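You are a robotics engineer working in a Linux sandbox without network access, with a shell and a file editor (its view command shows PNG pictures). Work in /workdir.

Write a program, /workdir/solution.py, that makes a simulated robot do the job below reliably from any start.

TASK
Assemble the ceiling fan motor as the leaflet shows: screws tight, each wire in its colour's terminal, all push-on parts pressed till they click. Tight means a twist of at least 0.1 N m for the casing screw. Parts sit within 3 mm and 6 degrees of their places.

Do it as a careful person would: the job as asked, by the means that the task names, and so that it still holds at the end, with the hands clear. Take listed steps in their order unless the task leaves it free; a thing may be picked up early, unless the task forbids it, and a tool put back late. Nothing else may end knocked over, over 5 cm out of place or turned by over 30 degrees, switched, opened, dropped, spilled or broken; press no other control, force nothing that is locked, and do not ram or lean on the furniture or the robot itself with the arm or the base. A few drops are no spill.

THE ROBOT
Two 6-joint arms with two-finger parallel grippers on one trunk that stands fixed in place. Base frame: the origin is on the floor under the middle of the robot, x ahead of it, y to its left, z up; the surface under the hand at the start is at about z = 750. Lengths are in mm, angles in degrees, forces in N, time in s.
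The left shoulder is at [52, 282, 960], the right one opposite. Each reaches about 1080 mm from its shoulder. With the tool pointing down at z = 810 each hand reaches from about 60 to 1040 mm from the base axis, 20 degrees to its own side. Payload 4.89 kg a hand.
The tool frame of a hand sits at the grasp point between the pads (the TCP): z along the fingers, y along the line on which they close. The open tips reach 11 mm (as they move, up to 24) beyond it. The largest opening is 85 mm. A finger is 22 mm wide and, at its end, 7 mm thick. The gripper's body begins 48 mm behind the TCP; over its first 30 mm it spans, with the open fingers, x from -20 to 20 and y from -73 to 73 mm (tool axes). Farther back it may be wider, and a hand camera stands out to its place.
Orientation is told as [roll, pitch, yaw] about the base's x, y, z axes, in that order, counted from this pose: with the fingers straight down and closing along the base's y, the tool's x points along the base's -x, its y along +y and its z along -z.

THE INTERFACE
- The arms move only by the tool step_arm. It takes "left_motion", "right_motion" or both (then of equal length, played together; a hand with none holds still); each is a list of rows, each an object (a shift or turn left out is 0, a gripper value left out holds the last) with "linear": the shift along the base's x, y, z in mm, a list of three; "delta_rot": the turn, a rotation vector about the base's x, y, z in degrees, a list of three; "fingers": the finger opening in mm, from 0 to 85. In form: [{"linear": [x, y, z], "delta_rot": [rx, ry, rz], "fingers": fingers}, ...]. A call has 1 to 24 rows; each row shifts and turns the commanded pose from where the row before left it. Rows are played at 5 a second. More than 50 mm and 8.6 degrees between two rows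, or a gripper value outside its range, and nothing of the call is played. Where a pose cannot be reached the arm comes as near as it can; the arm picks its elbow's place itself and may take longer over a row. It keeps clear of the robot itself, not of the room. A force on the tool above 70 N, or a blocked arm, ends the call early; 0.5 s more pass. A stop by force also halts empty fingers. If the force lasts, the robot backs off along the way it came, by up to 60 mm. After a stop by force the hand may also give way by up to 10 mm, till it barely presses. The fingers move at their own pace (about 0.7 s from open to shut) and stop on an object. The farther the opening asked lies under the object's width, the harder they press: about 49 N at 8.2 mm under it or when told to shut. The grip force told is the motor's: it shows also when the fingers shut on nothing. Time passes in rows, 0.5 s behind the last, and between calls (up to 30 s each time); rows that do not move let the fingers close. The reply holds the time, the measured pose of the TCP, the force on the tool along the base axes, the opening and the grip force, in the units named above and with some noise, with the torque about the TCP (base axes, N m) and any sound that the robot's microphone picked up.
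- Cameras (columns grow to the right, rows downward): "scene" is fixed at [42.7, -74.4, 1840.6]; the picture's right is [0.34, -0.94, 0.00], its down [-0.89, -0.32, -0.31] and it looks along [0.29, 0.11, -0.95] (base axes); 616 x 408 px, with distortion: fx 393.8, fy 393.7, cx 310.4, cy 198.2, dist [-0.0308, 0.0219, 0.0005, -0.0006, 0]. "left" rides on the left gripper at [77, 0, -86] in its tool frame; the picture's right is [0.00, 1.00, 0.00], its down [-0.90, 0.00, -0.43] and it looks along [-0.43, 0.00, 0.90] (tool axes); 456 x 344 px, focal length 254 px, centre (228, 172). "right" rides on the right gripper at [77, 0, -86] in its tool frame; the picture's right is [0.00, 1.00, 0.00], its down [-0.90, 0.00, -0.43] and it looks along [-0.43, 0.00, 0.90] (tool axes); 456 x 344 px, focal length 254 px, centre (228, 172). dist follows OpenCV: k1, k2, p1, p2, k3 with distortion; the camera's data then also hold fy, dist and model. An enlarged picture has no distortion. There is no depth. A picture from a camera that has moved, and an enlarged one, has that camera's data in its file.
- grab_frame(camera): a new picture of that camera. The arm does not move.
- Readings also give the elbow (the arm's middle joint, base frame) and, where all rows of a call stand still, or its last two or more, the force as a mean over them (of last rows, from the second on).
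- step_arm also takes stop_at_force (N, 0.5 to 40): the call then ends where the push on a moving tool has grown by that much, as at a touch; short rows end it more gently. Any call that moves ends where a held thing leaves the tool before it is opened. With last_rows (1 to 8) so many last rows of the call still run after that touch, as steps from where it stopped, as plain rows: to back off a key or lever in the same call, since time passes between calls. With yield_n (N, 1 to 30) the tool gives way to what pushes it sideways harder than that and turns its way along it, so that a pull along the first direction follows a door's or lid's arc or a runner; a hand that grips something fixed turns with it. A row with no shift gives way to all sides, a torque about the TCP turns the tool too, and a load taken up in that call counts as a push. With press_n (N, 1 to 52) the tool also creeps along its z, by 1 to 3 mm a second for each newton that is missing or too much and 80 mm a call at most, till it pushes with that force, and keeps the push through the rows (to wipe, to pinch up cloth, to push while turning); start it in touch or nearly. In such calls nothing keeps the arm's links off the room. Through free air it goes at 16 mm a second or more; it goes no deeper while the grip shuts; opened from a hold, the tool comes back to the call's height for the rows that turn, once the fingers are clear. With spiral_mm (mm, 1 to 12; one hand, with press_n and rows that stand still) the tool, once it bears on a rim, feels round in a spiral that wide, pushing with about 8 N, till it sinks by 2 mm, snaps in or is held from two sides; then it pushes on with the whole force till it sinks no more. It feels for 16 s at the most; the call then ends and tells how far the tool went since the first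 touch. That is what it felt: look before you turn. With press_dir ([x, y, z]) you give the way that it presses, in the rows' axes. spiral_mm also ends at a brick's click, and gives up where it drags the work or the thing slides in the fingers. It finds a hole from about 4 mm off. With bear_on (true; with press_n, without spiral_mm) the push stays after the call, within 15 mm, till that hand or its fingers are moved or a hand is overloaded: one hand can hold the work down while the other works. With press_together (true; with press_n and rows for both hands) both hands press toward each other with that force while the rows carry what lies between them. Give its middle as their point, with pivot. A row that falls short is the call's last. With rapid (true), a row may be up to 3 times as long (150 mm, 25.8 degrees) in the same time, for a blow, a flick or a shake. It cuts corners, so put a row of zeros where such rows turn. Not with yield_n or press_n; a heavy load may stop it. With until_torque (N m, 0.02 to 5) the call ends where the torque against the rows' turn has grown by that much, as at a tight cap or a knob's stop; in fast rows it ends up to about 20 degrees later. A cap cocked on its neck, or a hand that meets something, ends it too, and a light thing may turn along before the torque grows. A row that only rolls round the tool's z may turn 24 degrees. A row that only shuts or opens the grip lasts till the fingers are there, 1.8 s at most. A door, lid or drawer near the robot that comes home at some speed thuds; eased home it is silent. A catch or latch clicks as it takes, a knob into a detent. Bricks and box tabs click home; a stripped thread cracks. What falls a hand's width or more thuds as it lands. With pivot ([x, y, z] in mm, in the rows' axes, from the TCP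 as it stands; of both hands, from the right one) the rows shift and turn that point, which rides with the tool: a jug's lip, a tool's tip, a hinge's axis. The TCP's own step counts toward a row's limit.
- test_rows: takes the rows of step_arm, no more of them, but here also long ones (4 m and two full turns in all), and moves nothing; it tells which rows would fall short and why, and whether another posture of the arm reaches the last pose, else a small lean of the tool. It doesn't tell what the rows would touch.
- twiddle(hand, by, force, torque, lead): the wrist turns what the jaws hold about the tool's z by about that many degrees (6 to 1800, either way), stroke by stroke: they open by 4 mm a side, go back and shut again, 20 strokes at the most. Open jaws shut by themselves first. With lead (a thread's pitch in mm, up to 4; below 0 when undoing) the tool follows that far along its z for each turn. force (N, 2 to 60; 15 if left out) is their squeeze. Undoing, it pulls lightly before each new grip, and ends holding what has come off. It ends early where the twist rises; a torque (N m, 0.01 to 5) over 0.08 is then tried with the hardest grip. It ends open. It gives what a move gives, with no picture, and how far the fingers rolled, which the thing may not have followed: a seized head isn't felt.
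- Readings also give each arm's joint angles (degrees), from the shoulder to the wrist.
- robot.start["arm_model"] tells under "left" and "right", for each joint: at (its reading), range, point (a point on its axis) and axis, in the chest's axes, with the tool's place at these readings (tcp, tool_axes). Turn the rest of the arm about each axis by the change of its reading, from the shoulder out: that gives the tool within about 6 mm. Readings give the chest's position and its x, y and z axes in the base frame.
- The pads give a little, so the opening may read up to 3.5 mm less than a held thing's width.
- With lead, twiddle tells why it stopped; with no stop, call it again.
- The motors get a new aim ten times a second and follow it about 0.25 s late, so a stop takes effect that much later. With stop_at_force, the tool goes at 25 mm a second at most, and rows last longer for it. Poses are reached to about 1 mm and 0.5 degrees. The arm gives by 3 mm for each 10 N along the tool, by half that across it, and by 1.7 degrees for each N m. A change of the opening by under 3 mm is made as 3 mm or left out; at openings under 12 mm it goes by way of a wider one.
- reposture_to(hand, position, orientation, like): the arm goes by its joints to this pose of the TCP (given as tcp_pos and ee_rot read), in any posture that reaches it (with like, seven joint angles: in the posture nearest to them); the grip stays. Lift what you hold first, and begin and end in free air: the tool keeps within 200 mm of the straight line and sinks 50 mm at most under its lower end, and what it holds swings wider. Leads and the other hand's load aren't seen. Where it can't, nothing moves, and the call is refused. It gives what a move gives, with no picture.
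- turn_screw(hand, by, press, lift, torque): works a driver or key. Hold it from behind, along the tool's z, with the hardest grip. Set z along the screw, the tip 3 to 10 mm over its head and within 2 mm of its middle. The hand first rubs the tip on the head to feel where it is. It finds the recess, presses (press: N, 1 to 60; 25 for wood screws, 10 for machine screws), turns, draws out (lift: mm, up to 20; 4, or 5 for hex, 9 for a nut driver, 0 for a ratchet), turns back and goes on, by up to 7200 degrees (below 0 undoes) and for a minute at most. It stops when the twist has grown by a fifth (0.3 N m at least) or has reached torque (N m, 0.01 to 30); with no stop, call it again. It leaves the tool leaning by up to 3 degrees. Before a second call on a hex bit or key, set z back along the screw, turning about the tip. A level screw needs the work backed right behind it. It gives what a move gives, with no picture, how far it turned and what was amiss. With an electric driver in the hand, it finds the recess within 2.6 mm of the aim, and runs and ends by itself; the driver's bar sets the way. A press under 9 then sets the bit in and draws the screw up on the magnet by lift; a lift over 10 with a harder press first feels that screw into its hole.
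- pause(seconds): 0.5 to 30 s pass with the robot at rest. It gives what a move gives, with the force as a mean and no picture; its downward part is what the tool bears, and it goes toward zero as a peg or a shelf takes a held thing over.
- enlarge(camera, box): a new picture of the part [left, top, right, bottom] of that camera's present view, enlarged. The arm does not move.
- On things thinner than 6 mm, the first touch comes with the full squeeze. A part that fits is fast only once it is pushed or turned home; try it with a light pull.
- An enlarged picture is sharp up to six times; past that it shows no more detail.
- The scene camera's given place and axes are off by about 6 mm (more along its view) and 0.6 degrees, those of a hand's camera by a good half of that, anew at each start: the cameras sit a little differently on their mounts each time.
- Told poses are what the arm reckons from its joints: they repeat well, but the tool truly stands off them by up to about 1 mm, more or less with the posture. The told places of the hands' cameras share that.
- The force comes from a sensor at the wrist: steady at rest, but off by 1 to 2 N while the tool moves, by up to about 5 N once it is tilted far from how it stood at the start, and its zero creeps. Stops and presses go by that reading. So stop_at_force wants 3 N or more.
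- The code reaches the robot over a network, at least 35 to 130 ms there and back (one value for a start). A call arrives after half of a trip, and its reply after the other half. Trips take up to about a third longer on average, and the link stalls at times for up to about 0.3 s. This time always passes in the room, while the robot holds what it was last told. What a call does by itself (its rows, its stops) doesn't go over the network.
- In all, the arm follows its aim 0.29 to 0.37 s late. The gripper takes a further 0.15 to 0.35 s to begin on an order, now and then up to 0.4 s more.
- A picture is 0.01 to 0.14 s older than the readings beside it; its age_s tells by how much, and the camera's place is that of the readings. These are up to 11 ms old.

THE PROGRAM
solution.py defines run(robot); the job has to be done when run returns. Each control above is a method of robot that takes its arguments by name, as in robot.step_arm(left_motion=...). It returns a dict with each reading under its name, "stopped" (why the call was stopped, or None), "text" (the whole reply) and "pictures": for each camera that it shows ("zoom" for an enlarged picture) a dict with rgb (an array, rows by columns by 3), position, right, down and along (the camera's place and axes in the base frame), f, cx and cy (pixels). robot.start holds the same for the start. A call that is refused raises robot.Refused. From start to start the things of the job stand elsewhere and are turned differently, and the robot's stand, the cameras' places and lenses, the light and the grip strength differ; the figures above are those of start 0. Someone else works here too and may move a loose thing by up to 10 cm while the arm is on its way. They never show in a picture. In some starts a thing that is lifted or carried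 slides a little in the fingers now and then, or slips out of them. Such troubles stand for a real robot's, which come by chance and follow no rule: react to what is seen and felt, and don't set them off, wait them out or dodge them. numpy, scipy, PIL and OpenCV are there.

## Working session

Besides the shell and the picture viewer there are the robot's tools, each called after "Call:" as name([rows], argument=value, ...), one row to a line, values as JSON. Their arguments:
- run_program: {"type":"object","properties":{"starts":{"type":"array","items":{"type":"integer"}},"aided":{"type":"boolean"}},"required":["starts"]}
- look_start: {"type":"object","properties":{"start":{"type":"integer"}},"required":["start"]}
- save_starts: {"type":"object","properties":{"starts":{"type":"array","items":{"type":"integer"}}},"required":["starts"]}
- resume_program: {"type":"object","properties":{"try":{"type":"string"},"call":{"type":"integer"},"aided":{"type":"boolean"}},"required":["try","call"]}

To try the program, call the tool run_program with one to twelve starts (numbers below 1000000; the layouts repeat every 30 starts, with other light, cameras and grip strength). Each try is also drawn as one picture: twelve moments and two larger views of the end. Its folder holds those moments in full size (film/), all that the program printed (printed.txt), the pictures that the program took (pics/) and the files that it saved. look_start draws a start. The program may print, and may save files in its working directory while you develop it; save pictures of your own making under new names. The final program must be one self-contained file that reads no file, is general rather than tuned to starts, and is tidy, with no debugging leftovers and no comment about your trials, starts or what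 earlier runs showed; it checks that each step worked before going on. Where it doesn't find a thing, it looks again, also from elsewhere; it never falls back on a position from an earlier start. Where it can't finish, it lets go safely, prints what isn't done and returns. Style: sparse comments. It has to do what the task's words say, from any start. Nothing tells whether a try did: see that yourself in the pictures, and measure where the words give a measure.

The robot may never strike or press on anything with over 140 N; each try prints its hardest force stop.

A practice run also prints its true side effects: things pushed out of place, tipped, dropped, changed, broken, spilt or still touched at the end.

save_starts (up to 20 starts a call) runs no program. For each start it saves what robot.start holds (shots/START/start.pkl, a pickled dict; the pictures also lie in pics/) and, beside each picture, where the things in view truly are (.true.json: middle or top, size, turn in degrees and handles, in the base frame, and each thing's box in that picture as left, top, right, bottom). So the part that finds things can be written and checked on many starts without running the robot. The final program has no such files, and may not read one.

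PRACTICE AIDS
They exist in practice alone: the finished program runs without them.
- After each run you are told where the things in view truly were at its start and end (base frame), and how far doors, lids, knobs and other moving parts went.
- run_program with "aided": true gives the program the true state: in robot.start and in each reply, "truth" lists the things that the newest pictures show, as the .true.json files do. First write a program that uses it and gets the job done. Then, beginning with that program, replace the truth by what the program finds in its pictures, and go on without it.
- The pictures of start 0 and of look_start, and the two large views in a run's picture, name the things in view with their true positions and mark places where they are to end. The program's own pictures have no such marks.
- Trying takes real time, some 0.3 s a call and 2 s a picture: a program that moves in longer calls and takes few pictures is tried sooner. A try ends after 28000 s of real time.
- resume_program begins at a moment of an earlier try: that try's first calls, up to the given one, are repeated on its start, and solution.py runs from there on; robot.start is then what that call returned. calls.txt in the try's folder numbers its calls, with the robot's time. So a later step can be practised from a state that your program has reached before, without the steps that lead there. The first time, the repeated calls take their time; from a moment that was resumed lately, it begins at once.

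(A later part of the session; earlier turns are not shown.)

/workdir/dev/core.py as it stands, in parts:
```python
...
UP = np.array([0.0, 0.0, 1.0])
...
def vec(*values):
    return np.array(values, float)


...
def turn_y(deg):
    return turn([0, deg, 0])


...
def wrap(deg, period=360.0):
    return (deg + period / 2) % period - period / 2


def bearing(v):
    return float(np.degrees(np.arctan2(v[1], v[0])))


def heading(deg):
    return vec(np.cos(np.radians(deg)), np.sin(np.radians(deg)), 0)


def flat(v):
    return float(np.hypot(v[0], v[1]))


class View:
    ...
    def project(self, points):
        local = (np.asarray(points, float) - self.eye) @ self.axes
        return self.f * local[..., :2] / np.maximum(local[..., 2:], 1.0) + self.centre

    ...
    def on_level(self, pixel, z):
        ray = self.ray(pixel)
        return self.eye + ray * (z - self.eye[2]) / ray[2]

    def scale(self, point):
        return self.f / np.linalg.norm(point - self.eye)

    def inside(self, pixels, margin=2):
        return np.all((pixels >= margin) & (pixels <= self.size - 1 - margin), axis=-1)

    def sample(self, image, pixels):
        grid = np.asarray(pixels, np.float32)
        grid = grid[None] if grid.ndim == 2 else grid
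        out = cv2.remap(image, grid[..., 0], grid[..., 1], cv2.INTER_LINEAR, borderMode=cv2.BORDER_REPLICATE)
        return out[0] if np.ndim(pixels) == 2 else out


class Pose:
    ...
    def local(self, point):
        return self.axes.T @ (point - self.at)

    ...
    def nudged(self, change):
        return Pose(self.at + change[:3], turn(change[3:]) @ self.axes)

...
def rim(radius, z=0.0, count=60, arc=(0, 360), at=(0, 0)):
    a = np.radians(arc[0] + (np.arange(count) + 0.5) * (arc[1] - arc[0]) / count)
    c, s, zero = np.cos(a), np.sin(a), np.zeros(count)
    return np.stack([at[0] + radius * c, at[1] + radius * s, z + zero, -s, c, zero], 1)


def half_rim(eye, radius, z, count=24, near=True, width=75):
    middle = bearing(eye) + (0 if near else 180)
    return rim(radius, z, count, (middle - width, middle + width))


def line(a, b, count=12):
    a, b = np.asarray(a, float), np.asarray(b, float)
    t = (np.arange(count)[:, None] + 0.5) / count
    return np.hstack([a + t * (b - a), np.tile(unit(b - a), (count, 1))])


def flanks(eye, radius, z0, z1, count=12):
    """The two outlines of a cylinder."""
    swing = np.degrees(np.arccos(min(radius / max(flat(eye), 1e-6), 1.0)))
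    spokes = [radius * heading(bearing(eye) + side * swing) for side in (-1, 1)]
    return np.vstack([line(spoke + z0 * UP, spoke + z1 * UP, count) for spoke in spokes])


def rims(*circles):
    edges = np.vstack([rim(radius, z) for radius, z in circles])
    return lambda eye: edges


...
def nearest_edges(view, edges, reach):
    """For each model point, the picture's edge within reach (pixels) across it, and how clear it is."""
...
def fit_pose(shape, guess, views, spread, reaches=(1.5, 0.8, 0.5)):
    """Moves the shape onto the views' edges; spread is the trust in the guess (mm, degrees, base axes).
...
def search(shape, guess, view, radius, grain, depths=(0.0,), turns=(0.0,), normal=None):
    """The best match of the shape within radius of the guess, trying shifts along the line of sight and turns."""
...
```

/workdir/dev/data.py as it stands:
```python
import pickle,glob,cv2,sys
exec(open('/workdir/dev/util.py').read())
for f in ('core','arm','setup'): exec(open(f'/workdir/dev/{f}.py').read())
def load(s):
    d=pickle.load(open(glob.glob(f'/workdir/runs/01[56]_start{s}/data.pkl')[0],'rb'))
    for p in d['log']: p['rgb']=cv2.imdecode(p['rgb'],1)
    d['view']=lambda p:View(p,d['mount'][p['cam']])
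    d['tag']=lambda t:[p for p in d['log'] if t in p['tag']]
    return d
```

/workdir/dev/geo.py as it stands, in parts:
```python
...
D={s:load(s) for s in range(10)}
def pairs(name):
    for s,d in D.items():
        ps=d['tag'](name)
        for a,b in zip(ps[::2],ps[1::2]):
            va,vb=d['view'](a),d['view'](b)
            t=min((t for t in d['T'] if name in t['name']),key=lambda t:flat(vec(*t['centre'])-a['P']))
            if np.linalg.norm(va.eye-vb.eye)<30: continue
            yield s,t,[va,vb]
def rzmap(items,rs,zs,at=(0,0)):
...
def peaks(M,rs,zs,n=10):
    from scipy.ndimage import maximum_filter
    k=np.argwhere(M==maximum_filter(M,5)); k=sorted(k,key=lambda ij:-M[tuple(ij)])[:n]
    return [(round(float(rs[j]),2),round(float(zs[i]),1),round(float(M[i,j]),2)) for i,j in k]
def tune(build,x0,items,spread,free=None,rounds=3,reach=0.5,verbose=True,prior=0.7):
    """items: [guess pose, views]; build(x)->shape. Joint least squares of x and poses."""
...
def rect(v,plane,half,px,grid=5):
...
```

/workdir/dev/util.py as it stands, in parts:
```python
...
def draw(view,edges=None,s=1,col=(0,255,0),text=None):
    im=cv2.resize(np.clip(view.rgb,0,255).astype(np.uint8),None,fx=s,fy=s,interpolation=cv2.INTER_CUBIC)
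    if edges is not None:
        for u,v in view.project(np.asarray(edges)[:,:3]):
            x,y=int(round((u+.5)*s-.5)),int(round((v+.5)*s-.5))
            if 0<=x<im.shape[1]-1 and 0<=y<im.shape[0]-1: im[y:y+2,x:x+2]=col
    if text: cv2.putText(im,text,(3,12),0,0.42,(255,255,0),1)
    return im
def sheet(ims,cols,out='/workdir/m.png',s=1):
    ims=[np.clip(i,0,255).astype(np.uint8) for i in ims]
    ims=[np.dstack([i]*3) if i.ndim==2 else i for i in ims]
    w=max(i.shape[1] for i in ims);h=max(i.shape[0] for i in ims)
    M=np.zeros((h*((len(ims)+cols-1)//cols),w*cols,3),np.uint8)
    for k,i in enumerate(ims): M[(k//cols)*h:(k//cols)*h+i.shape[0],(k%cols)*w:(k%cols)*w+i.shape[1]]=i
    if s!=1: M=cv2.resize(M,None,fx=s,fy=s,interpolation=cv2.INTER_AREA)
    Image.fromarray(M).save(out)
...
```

View /workdir/m.png

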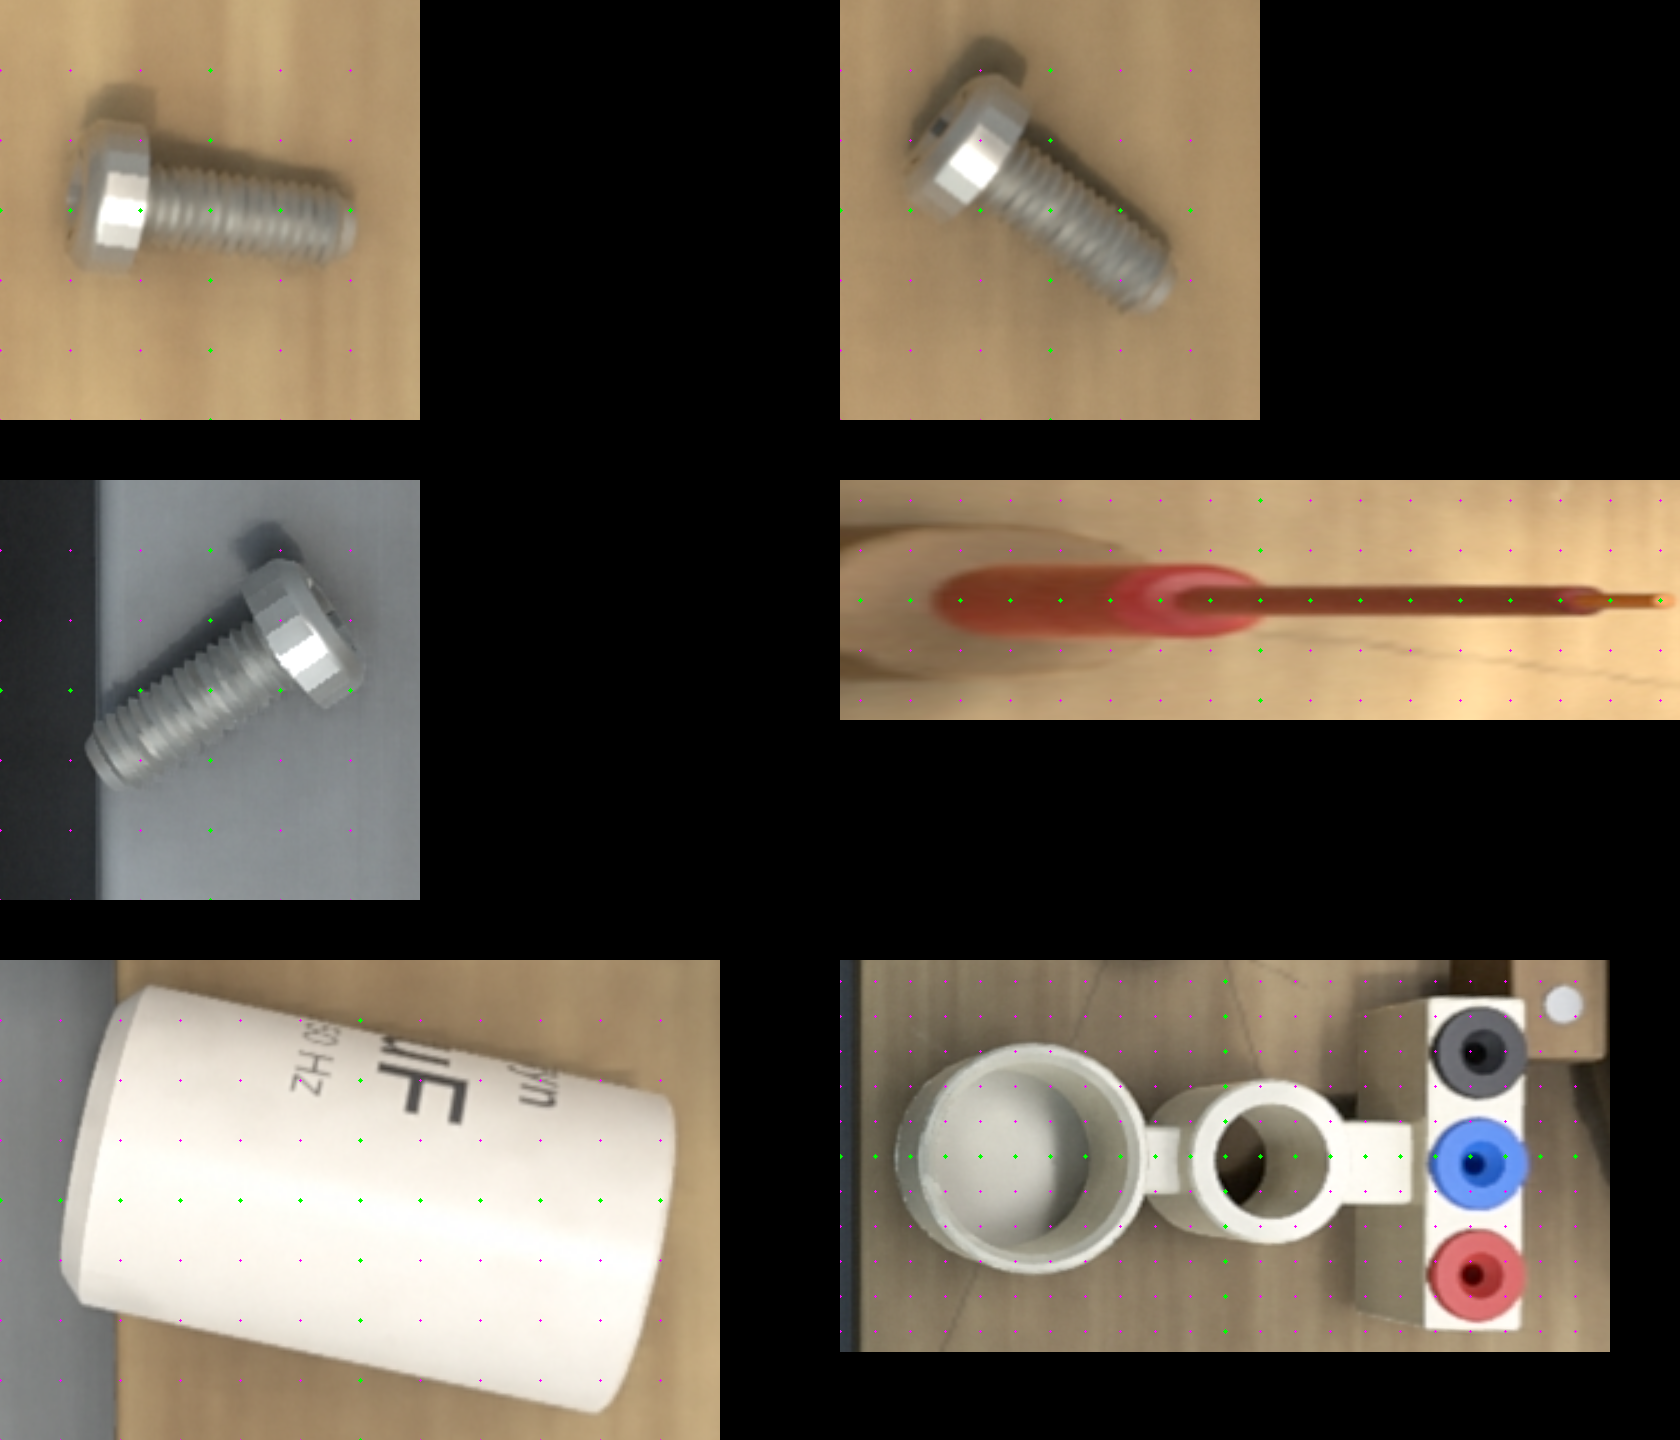

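View /workdir/m2.png

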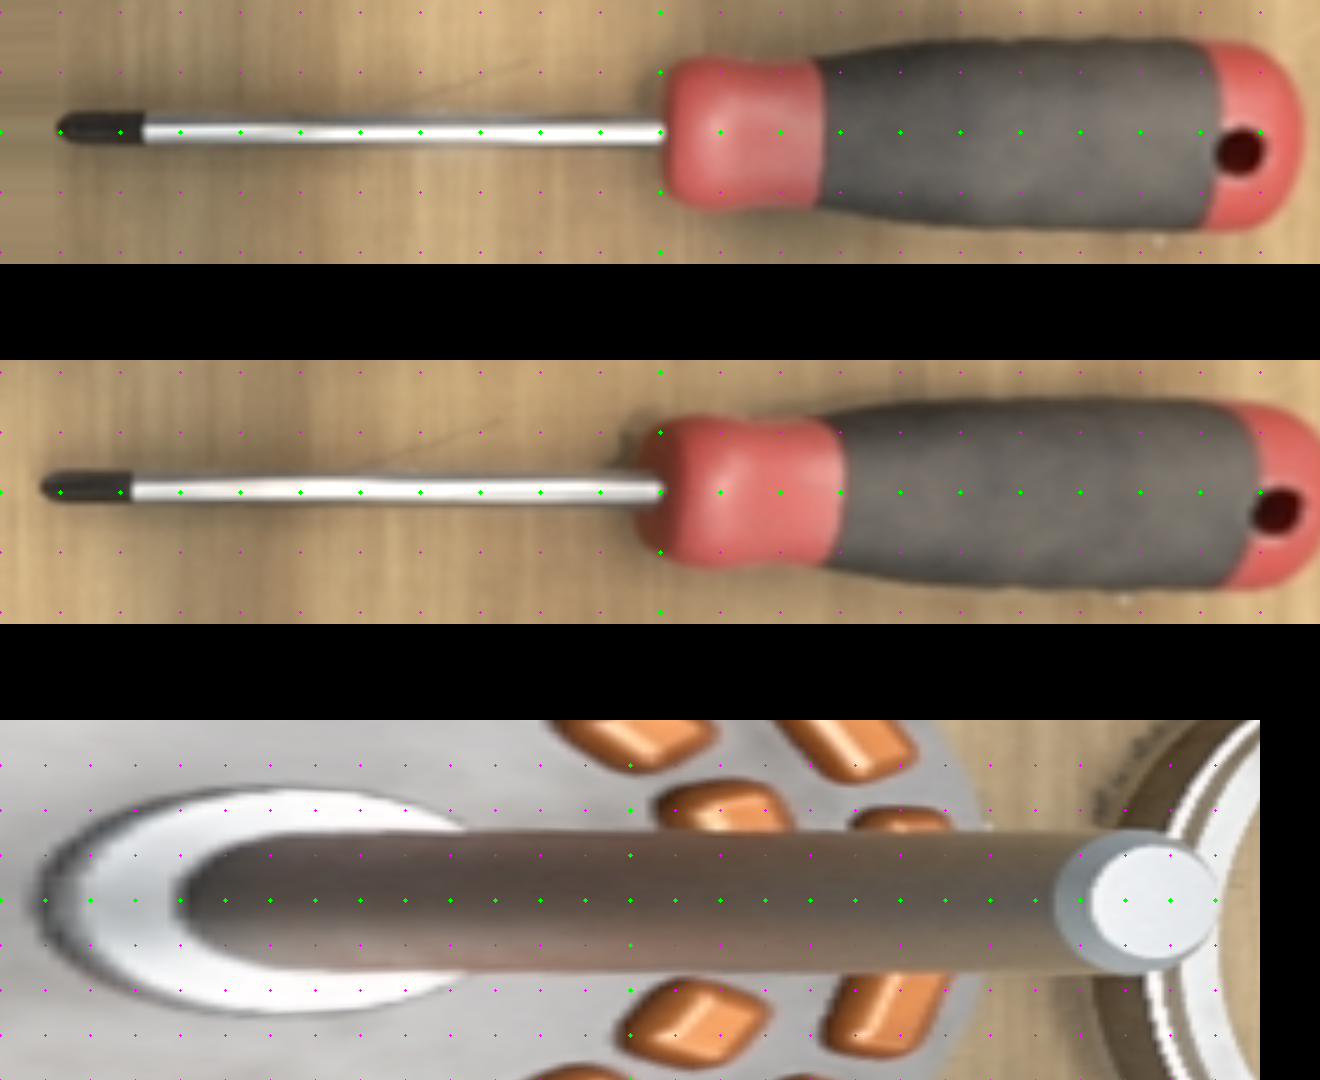

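```bash
cd /workdir && python3 - <<'E'
s=open('dev/core.py').read()
a=s.index('def half_rim'); b=s.index('def line(')
s=s[:a]+s[b:]
a=s.index('def flanks'); b=s.index('def rims(')
s=s[:a]+'''def turned(*corners, step=1.0, bands=()):
    """A solid of revolution from its (radius, z) corners, top first; bands are heights where its colour changes."""
    r, z = np.array([(0, corners[0][1]), *corners, (0, corners[-1][1])], float).T
    dr, dz = np.diff(r), np.diff(z)
    sharp = np.abs(wrap(np.degrees(np.diff(np.arctan2(dz, dr))))) > 40
    circles = [rim(radius, height, int(np.ceil(6.3 * radius / step))) for radius, height in corners]
    strides = np.geomspace(0.4, 1.5 * (z[0] - z[-1]), 16)[:, None, None]

    def facing(points, i, eye):
        sight = eye - points
        outward = (sight[:, :2] * points[:, :2]).sum(1) / np.linalg.norm(points[:, :2], axis=1)
        return dr[i] * sight[:, 2] - dz[i] * outward > 0

    def shape(eye):
        edges = []
        for i, circle in enumerate(circles):
            above, below = facing(circle[:, :3], i, eye), facing(circle[:, :3], i + 1, eye)
            edges.append(circle[above | below if sharp[i] or z[i + 1] in bands else above ^ below])
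        for i in np.flatnonzero(dz):
            cosine = (r[i] + dr[i] / dz[i] * (eye[2] - z[i])) / max(flat(eye), 1e-6)
            for side in (-1, 1) if abs(cosine) < 1 else ():
                spoke = heading(bearing(eye) + side * np.degrees(np.arccos(cosine)))
                ends = [r[k] * spoke + z[k] * UP for k in (i, i + 1)]
                edges.append(line(*ends, int(np.ceil(-dz[i] / step * flat(eye) / np.linalg.norm(eye)))))
        edges = np.vstack(edges)
        sight = eye - edges[:, :3]
        along = edges[:, :3] + strides * sight / np.linalg.norm(sight, axis=1, keepdims=True)
        buried = np.linalg.norm(along[..., :2], axis=2) < np.interp(-along[..., 2], -z, r, 0, 0) - 0.15
        return edges[~buried.any(0)]

    return shape


'''+s[b:]
open('dev/core.py','w').write(s)
E
cat >> dev/geo.py <<'E'
def frozen(build):
    """tune() needs a constant number of edge points: finite differences via nearest points"""
    return build
def tune2(build,x0,items,spread,rounds=3,reach=.4,prior=.7,h=.02):
    from scipy.spatial import cKDTree
    x=np.array(x0,float); poses=[g for g,_ in items]; spread=np.array(spread,float); n=len(x)
    for it in range(rounds):
        sh=build(x); fits=[fit_pose(sh,p,v,spread,(3*reach,1.6*reach,reach) if it==0 else (reach,reach)) for p,(_,v) in zip(poses,items)]; poses=[f[0] for f in fits]
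        H=np.eye(n)/prior**2; b=(x-x0)/prior**2; shs=[build(x+h*e) for e in np.eye(n)]
        for p,(g,views) in zip(poses,items):
            Js=[];rs=[];ws=[]
            for v in views:
                w=max(2,reach*v.scale(p.at)); eye=p.local(v.eye); e=sh(eye); at,nn,wt=nearest_edges(v,p.edges(e),w)
                f=lambda q,E:((v.project(q.edges(E)[:,:3])-at)*nn).sum(1)/(.3*w)
                r=f(p,e); J=[]
                for s in shs:
                    e2=s(eye); dd,k=cKDTree(e2[:,:3]).query(e[:,:3]); J.append(np.where(dd<3*h,(f(p,e2[k])-r)/h,0))
                J+=[(f(p.nudged(.01*u),e)-r)/.01 for u in np.eye(6)]
                Js.append(np.stack(J,1)); rs.append(r); ws.append(wt)
            J=np.vstack(Js); r=np.concatenate(rs); W=J.T*(.25*np.concatenate(ws)/(1+r**2)); A=W@J; c=W@r; A[n:,n:]+=np.diag(spread**-2.)
            K=A[:n,n:]@np.linalg.inv(A[n:,n:]); H+=A[:n,:n]-K@A[n:,:n]; b+=c[:n]-K@c[n:]
        x=x-np.linalg.solve(H,b)
    d=np.array([[*(p.at-g.at),f[1]] for p,(g,_),f in zip(poses,items,fits)])
    print('  x',x.round(2).tolist(),'\n  pose-guess',d.mean(0),'sd',d.std(0),'min share',d[:,3].min().round(2))
    return x,poses
def overlay(sh,poses,items,ks,s=1): return [draw(v,poses[k].edges(sh(poses[k].local(v.eye))),s) for k in ks for v in items[k][1]]
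E
cat > dev/t4.py <<'E'
exec(open('/workdir/dev/geo.py').read())
import time
def lying(sh,t,v,tilt,dz,radius,grain):
    g=Pose(vec(*t['centre'])+[0,0,dz],turn_y(tilt))
    t0=time.time(); p,sc=search(sh,g,v[0],radius,grain,turns=np.arange(0,360,10),normal=UP)
    p,share=fit_pose(sh,p,v,(2,2,2,5,5,5),(1.5,.8,.5)); print(t['centre'],t['tilt'],'%.2f %.2f'%(sc,share),p.at,round(p.tilt),round(time.time()-t0,2))
    return p
b=lambda x:turned((x[0],0),(x[1],x[2]),(x[1],x[3]),(x[4],x[3]),(x[4],x[5]),(x[6],x[7]),step=.6)
x0=[3.6,5.5,-1.8,-5,2.85,-19.5,2.1,-20.3]
items=[(lying(b(x0),t,v,79,1.5,14,.3),v) for s,t,v in pairs('casing screw')]
x,poses=tune2(b,x0,items,(2,2,2,5,5,5),reach=.35)
ims=overlay(b(x),poses,items,[0,1,3,9,15,26])
b=lambda x:turned((x[0],0),(x[0],x[1]),(x[2],x[3]),step=1.5)
x0=[13.5,-44.5,12,-46]
items=[(lying(b(x0),t,v,90,0,28,.4),v) for s,t,v in pairs('capac')]
x,poses=tune2(b,x0,items,(2,2,2,5,5,5),reach=.5)
ims+=overlay(b(x),poses,items,[0,3])
sheet(ims,4,s=.8)
E
python3 dev/t4.py
```

```text
[249.0, -75.0, 754.0] 79 0.38 0.60 [242.84 -65.66 755.44] 78 0.29
[489.0, 263.0, 766.0] 79 0.37 0.64 [478.62 264.4  768.08] 79 0.28
[360.0, 352.0, 766.0] 79 0.39 0.51 [351.47 358.67 767.66] 76 0.3
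[230.0, 73.0, 766.0] 79 0.40 0.76 [227.37  83.52 767.9 ] 79 0.29
[290.0, 238.0, 766.0] 79 0.37 0.60 [288.76 230.71 768.45] 74 0.29
[341.0, 103.0, 766.0] 79 0.34 0.46 [341.04  95.18 767.25] 75 0.3
[266.0, 248.0, 766.0] 79 0.40 0.71 [255.89 250.18 767.34] 79 0.3
[278.0, 350.0, 766.0] 79 0.36 0.75 [268.13 344.95 767.97] 80 0.29
[339.0, 92.0, 754.0] 79 0.37 0.72 [328.58  90.09 755.04] 80 0.29
[589.0, 143.0, 766.0] 79 0.38 0.70 [578.39 143.12 766.85] 79 0.29
[337.0, 149.0, 754.0] 79 0.31 0.59 [346.5  154.92 755.46] 76 0.32
[326.0, 98.0, 766.0] 79 0.38 0.57 [335.88 101.31 767.63] 80 0.3
[526.0, 231.0, 766.0] 79 0.31 0.53 [518.44 226.22 767.66] 76 0.31
[324.0, 369.0, 766.0] 79 0.27 0.55 [321.63 361.54 766.75] 76 0.31
[573.0, 204.0, 766.0] 79 0.37 0.58 [574.85 197.08 768.12] 74 0.3
[360.0, 248.0, 765.0] 72 0.36 0.71 [366.56 256.22 768.16] 75 0.3
[381.0, 277.0, 766.0] 79 0.39 0.80 [377.71 288.36 767.55] 79 0.3
[287.0, 71.0, 766.0] 79 0.41 0.52 [279.53  78.97 767.66] 77 0.3
[230.0, 78.0, 766.0] 79 0.37 0.57 [224.9   71.79 768.31] 77 0.3
[201.0, 168.0, 754.0] 79 0.32 0.68 [198.27 178.   754.97] 81 0.3
[330.0, 241.0, 766.0] 79 0.39 0.54 [320.22 244.02 767.32] 78 0.29
[277.0, 316.0, 766.0] 79 0.35 0.66 [271.43 311.21 765.67] 80 0.29
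[251.0, 342.0, 754.0] 79 0.36 0.70 [245.44 351.63 754.65] 81 0.31
[236.0, -226.0, 754.0] 78 0.24 0.39 [ 235.1  -220.22  755.21] 80 0.3
[233.0, -80.0, 754.0] 74 0.37 0.64 [242.49 -81.1  754.8 ] 77 0.3
[237.0, 209.0, 754.0] 79 0.33 0.55 [246.44 213.1  754.81] 77 0.31
[349.0, -107.0, 754.0] 79 0.48 0.77 [ 338.77 -109.07  755.3 ] 81 0.3
[425.0, 108.0, 766.0] 79 0.32 0.54 [435.57 107.14 767.27] 79 0.3
[355.0, 118.0, 760.0] 31 0.21 0.35 [360.3  110.22 760.92] 75 0.3
  x [3.58, 5.46, -1.83, -4.97, 2.85, -19.44, 2.01, -20.29] 
  pose-guess [-0.02 -0.05  0.05  0.65] sd [0.14 0.12 0.51 0.11] min share 0.36
[295.0, -254.0, 775.0] 90 0.58 0.65 [ 316.15 -263.72  774.95] 90 0.68
[264.0, -301.0, 775.0] 90 0.65 0.73 [ 262.94 -323.97  773.95] 91 0.68
[381.0, -439.0, 775.0] 90 0.68 0.80 [ 403.94 -443.61  773.59] 91 0.66
[347.0, -330.0, 775.0] 90 0.56 0.42 [ 325.13 -337.7   773.93] 91 0.68
[371.0, -328.0, 776.0] 90 0.80 0.55 [ 382.29 -348.34  775.44] 89 0.66
[220.0, -362.0, 775.0] 90 0.79 0.65 [ 228.87 -383.62  773.63] 90 0.65
[286.0, -318.0, 776.0] 90 0.76 0.82 [ 265.73 -329.86  774.48] 91 0.66
[344.0, -306.0, 775.0] 90 0.50 0.32 [ 355.97 -326.13  775.15] 88 0.66
[397.0, -373.0, 775.0] 90 0.77 0.85 [ 374.93 -376.87  774.06] 91 0.66
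  x [13.58, -44.09, 11.44, -46.08] 
  pose-guess [-0.22 -0.09 -0.08  0.84] sd [0.77 0.54 0.84 0.09] min share 0.66
```

View /workdir/m.png

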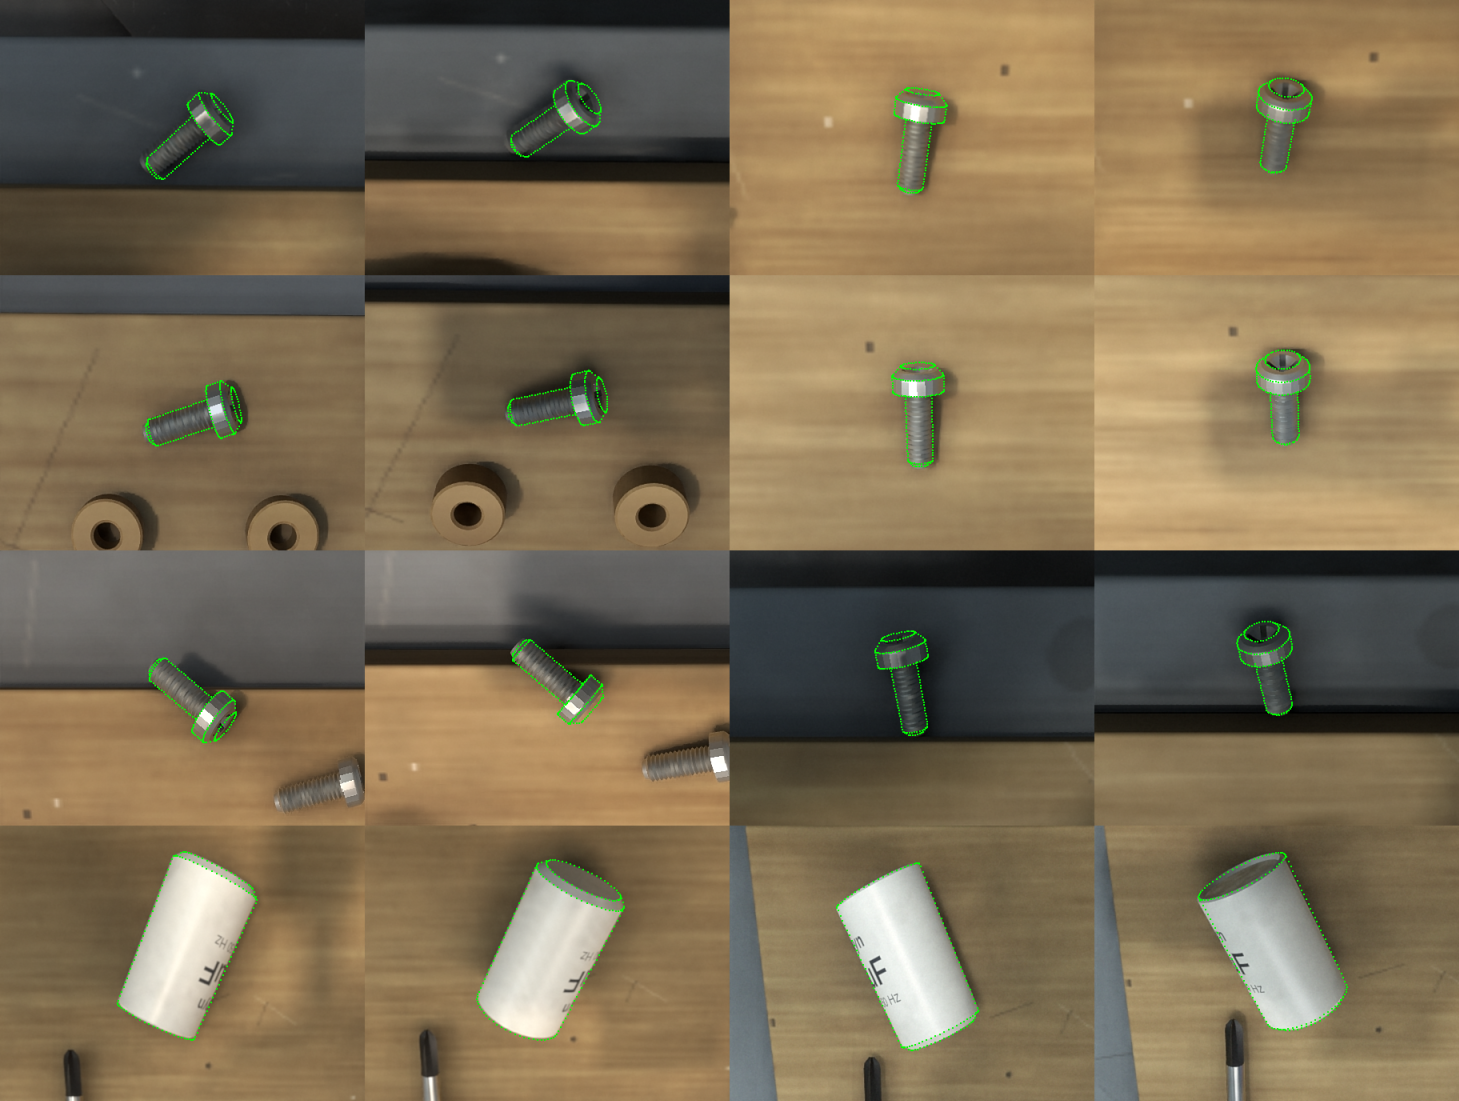

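```bash
cd /workdir && cat > dev/t4.py <<'E'
exec(open('/workdir/dev/geo.py').read())
import time
ims=[]
def holder(x):
    e=[rim(x[0],0,40),rim(x[1],0,30),rim(x[2],x[3],50,at=(0,x[4])),rim(x[5],x[3],50,at=(0,x[4]))]
    e+=[rim(x[6],x[7],24,at=(k*x[8],-x[9])) for k in (-1,0,1)]+[rim(x[10],x[7],12,at=(k*x[8],-x[9])) for k in (-1,0,1)]
    e=np.vstack(e); return lambda eye:e
x0=[11.6,8.2,16.3,0,34,15,6.5,0,16,30,3.3]; items=[]
for s,t,v in pairs('holder'):
    p,sc=search(holder(x0),Pose([*t['centre'][:2],780]),v[0],14,.6,turns=np.arange(0,360,5))
    p,sh=fit_pose(holder(x0),p,v,(2,2,2,.2,.2,5),(2,1.2,.6)); print(t['centre'],t['yaw'],round(sc,2),round(sh,2),p.at,round(p.yaw)); items.append((p,v))
x,poses=tune2(holder,x0,items,(2,2,2,.2,.2,5),reach=.6); ims+=overlay(holder(x),poses,items,[3])
def stator(x):
    disc=np.vstack([rim(x[0],x[1],90),rim(x[2],0,30)]); sh=turned((x[3],x[4]),(x[3],-80),step=2)
    return lambda eye:np.vstack([disc,sh(eye),rim(x[5],x[6],24,(bearing(eye)-120,bearing(eye)+120))])
x0=[61,-98,6.3,8,-2,12.5,-96]; items=[]
for s,t,v in pairs('stator'):
    if t['tilt']: print(t); continue
    items.append((Pose([*t['centre'][:2],889]),v))
M=rzmap(items,np.arange(10,64,.3),np.arange(-112,-85,1.)); print(peaks(M,np.arange(10,64,.3),np.arange(-112,-85,1.)))
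x,poses=tune2(stator,x0,items,(2,2,2,1,1,1),reach=1); ims+=overlay(stator(x),poses,items,[0]); print(np.mean([p.at[2] for p in poses]))
def wire(x): return turned((x[0],x[1]),(x[0],0.01),(x[2],0),(x[3],x[4]),(x[3],x[5]),step=.7)
x0=[1.5,39,2.7,3.6,-1.5,-16]; items=[]
for s,t,v in pairs('wire'):
    items.append((Pose([*t['centre'][:2],793]),v))
x,poses=tune2(wire,x0,items,(1,1,2,3,3,1),reach=.6); ims+=overlay(wire(x),poses,items,[0,2]); print(np.mean([p.at[2] for p in poses]),[round(p.tilt,1) for p in poses])
def driver(x): return turned((6,0),(x[0],-3.5),(x[1],-10),(x[2],x[3]),(x[2],-58),(x[4],-68),(x[5],x[6]),(x[7],-92),(x[8],-99),(7,x[9]),(x[10],x[9]),(x[10],x[11]),(x[10],-200),(.8,x[12]),step=2,bands=(x[3],x[6],x[11]))
x0=[11,14.8,15.6,-14,14.5,12.3,-78,12.8,11.6,-102,2.7,-188,-203]; items=[]
for s,t,v in pairs('driver'):
    items.append((Pose(vec(*t['centre'])+[103,0,0.5],turn_y(90)),v))
x,poses=tune2(driver,x0,items,(2,2,2,1,1,1),reach=1.,prior=1.5); ims+=overlay(driver(x),poses,items,[0]); print([p.at for p in poses],[round(p.tilt,1) for p in poses])
sheet(ims,4,s=.8)
E
python3 dev/t4.py
```

```text
[280.0, 50.0, 771.0] -142.0 0.77 0.46 [275.31  46.34 779.92] -51
[253.0, -22.0, 771.0] -29.0 0.76 0.63 [258.77 -24.99 779.77] 61
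[308.0, -25.0, 771.0] -1.0 0.77 0.44 [314.91 -25.47 779.68] 90
[399.0, -29.0, 771.0] -47.0 0.74 0.56 [403.57 -34.31 779.54] 43
[353.0, -8.0, 771.0] -78.0 0.8 0.6 [354.14 -15.14 778.09] 11
[403.0, -8.0, 771.0] -78.0 0.76 0.61 [403.83 -14.39 778.2 ] 12
[253.0, -108.0, 771.0] -78.0 0.79 0.67 [ 254.82 -114.84  779.28] 12
[276.0, -6.0, 771.0] 127.0 0.76 0.77 [272.01  -0.67 779.  ] -143
[303.0, -58.0, 771.0] -78.0 0.77 0.75 [303.68 -64.9  778.64] 12
[403.0, -58.0, 771.0] -78.0 0.8 0.7 [404.18 -64.78 780.02] 12
  x [11.78, 8.07, 16.56, -0.25, 34.04, 15.11, 6.63, -0.09, 15.99, 29.97, 3.23] 
  pose-guess [-0.04 -0.1   0.01  0.78] sd [0.18 0.12 0.27 0.09] min share 0.55
{'name': 'wound stator', 'centre': [394.0, -167.0, 825.0], 'size': [122.0, 122.0, 121.0], 'yaw': -34.0, 'tilt': 11, 'foot_top_z': [750.0, 900.0]}
{'name': 'wound stator', 'centre': [289.0, -178.0, 824.0], 'size': [122.0, 122.0, 121.0], 'yaw': -6.0, 'tilt': 10, 'foot_top_z': [751.0, 898.0]}
[(61.0, -98.0, 0.3), (44.2, -97.0, 0.29), (55.9, -97.0, 0.25), (12.4, -93.0, 0.23), (27.4, -97.0, 0.22), (38.8, -97.0, 0.21), (46.3, -96.0, 0.19), (41.5, -87.0, 0.16), (59.8, -106.0, 0.14), (58.9, -110.0, 0.14)]
  x [61.13, -97.83, 6.35, 7.94, -1.97, 12.25, -94.55] 
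  pose-guess [ 0.05  0.08 -0.3   0.84] sd [0.33 0.21 0.62 0.03] min share 0.8
888.7008751476664
  x [1.41, 38.67, 2.83, 3.6, -0.61, -18.2] 
  pose-guess [0.2  0.28 0.04 0.71] sd [0.33 0.32 0.73 0.1 ] min share 0.47
793.039935332054 [0.7, 0.5, 0.3, 0.6, 0.4, 0.0, 0.5, 0.1, 0.1, 0.3, 0.1, 0.2, 0.1, 0.3, 0.1, 0.3, 0.7, 0.4, 0.5, 0.4, 0.3, 0.6, 0.8, 0.3, 0.5, 0.2, 0.2, 0.5, 0.1, 0.6]
  x [12.27, 15.99, 15.85, -12.71, 14.04, 12.15, -77.52, 12.61, 12.14, -101.65, 2.36, -188.36, -203.78] 
  pose-guess [-0.52  0.26  3.47  0.63] sd [0.44 0.68 0.22 0.04] min share 0.57
[array([ 531.72, -295.68,  780.75]), array([ 481.85, -394.44,  780.9 ]), array([ 530.87, -394.11,  781.27])] [85.8, 85.2, 86.0]
```

View /workdir/m.png

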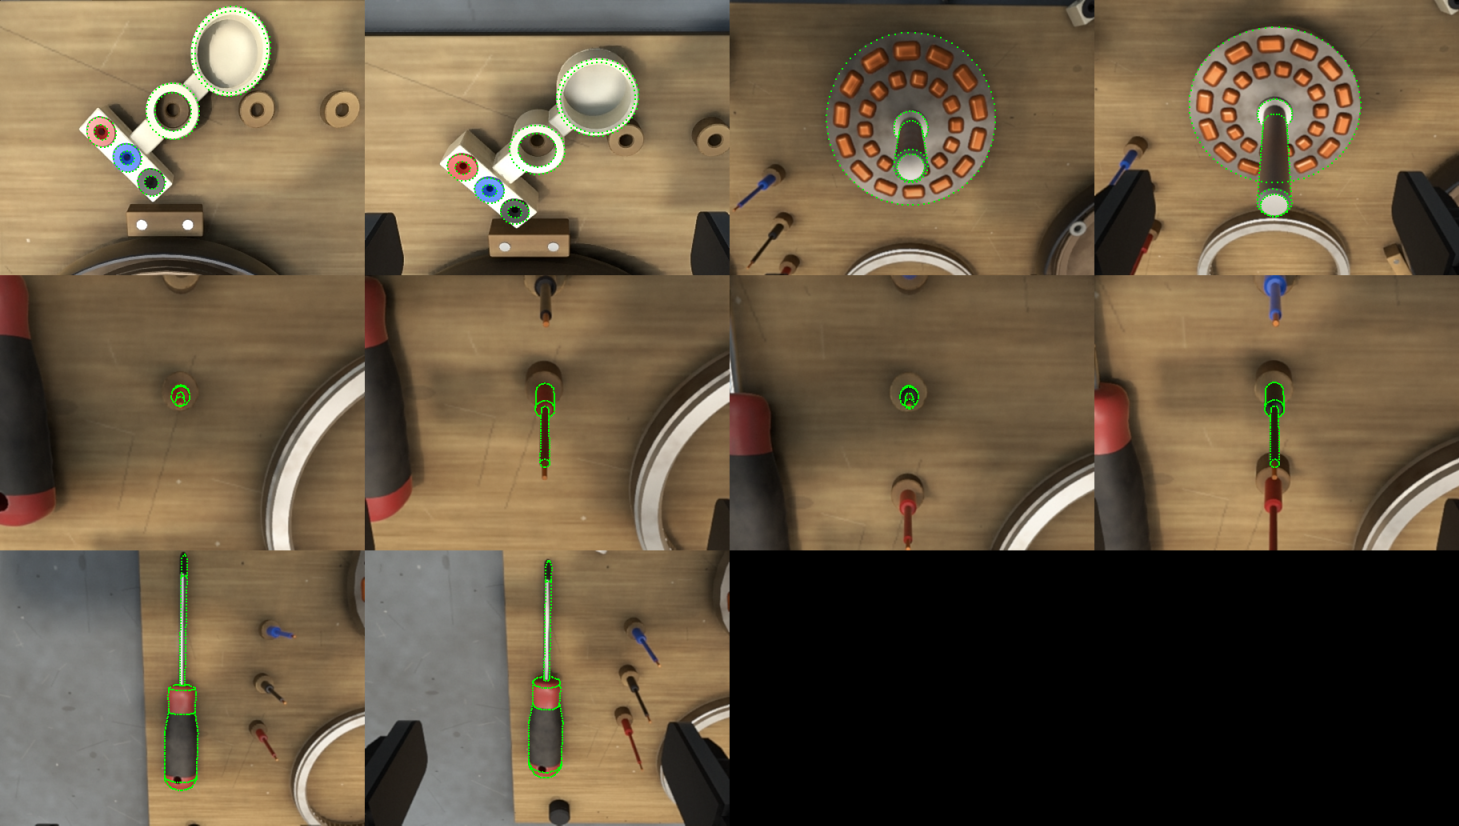

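```bash
cd /workdir && cat > dev/t4.py <<'E'
exec(open('/workdir/dev/geo.py').read())
def chroma(l): return np.stack([l[...,0]-l[...,1],l[...,2]-l[...,1],l.mean(-1)],-1)
P={'red-sealed':rim(11,0,12),'blue-sealed':rim(13,0,12),'collar':rim(11,0,12),'spacer':rim(10.2,-.5,12),'shaft cap':rim(6,0,12),'upper':rim(40,-10,12),
   'red wire':line([0,0,-40],[0,0,-52],6),'blue wire':line([0,0,-40],[0,0,-52],6),'black wire':line([0,0,-40],[0,0,-52],6),'capac':rim(5,-13,12),'casing screw':rim(1.5,-7,6),'stator':rim(50,-96,28)}
out={k:[] for k in list(P)+['wood','table']}
for s,d in D.items():
    C=d['seats']['left']-11*UP
    W={}
    for cam in ('left','right'):
        vs=[d['view'](p) for p in d['tag']('survey') if p['cam']==cam]
        g=np.array([[x,y,0] for x in range(-190,160,20) for y in range(-430,430,20)])+C
        W[cam]=np.median(np.vstack([chroma(v.sample(v.log,v.project(g)))[v.inside(v.project(g))] for v in vs]),0)
        g=np.array([[-222,y,-12] for y in range(-430,430,20)])+C
        out['table'].append(np.median(np.vstack([chroma(v.sample(v.log,v.project(g)))[v.inside(v.project(g))] for v in vs]),0)-W[cam])
        out['wood'].append(W[cam])
    for k,pts in P.items():
        for t in d['T']:
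            if k not in t['name'] or (t['tilt']>5 and k in('spacer','stator')): continue
            q=pts[:,:3]+[*t['centre'][:2],t['foot_top_z'][1]]
            for p in d['tag']('survey')+d['tag'](k):
                v=d['view'](p); px=v.project(q)
                if v.inside(px,8).all() and (p['tag']=='survey' or flat(p['P']-t['centre'])<3):
                    out[k].append(np.median(chroma(v.sample(v.log,px)),0)-[*W[p['cam']][:2],np.median(v.log.mean(2))])
for k,o in out.items():
    o=np.array(o); print(f'{k:14s}',len(o),'med',np.median(o,0),'lo',np.percentile(o,2,0),'hi',np.percentile(o,98,0))
def board(x):
    c=[(x[0],x[2]),(x[1],x[2]),(x[1],x[3]),(x[0],x[3])]
    e=np.vstack([line((*c[i],0),(*c[(i+1)%4],0),80) for i in range(4)]); return lambda eye:e
items=[(Pose(d['seats']['left']-11*UP),[d['view'](p) for p in d['tag']('survey')]) for d in D.values()]
x,poses=tune(board,[-205,165,-440,440],items,(.3,.3,.3,.05,.05,.5),reach=2,prior=4); print([round(p.yaw,2) for p in poses])
d=D[8]; C=items[8][0].at
ims=[]
for k in (2,5,6):
    v=items[8][1][k]; c=v.on_level(v.centre,770); c=C+np.round((c-C)/10)*10; c[2]=770; print(c-C); ims.append(rect(v,Pose(c),(150,190),2.5,10))
sheet(ims,2)
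E
python3 dev/t4.py
```

```text
red-sealed     30 med [ 0.65  0.24 -0.11] lo [ 0.32  0.22 -0.15] hi [0.73 0.27 0.22]
blue-sealed    30 med [-0.49  0.77  0.04] lo [-0.53  0.14 -0.08] hi [-0.06  0.82  0.09]
collar         30 med [-0.17  0.31  0.09] lo [-0.19  0.29 -0.06] hi [-0.16  0.33  0.22]
spacer         26 med [ 0.02 -0.3   0.23] lo [-0.19 -0.45 -0.19] hi [0.05 0.1  0.88]
shaft cap      31 med [-0.16  0.29 -0.6 ] lo [-0.17  0.28 -0.74] hi [-0.14  0.3  -0.44]
upper          30 med [-0.26  0.41 -0.84] lo [-0.27  0.39 -0.89] hi [-0.24  0.42 -0.78]
red wire       30 med [ 0.53  0.14 -0.42] lo [ 0.43 -0.03 -0.79] hi [ 0.79  0.22 -0.31]
blue wire      30 med [-0.42  0.84 -0.33] lo [-0.63  0.66 -0.7 ] hi [-0.19  0.96  0.01]
black wire     34 med [-0.07  0.18 -0.92] lo [-0.14 -0.04 -1.16] hi [ 0.03  0.25 -0.44]
capac          30 med [-0.16  0.27  0.59] lo [-0.19  0.25  0.4 ] hi [-0.13  0.31  0.74]
casing screw   98 med [-0.17  0.25 -0.11] lo [-0.21  0.22 -0.37] hi [-0.13  0.29  0.3 ]
stator         16 med [0.02 0.09 0.17] lo [-0.1  -0.2  -0.16] hi [0.31 0.18 0.36]
wood           20 med [ 0.15 -0.3   4.9 ] lo [ 0.11 -0.35  4.63] hi [ 0.21 -0.23  5.18]
table          20 med [-0.2   0.31 -0.1 ] lo [-0.21  0.29 -0.24] hi [-0.18  0.32  0.02]
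  x [-204.85, 164.75, -439.77, 439.78] 
  pose-truth [-0.21  0.01 -1.53  0.06] sd [0.31 0.44 0.77 0.03] min share 0.01
[-0.07, -0.1, -0.01, 0.04, -0.03, -0.02, 0.04, -0.04, -0.02, 0.08]
[-70.   220.     7.67]
[ 130.   -220.      7.67]
[ -80.   -220.      7.67]
```

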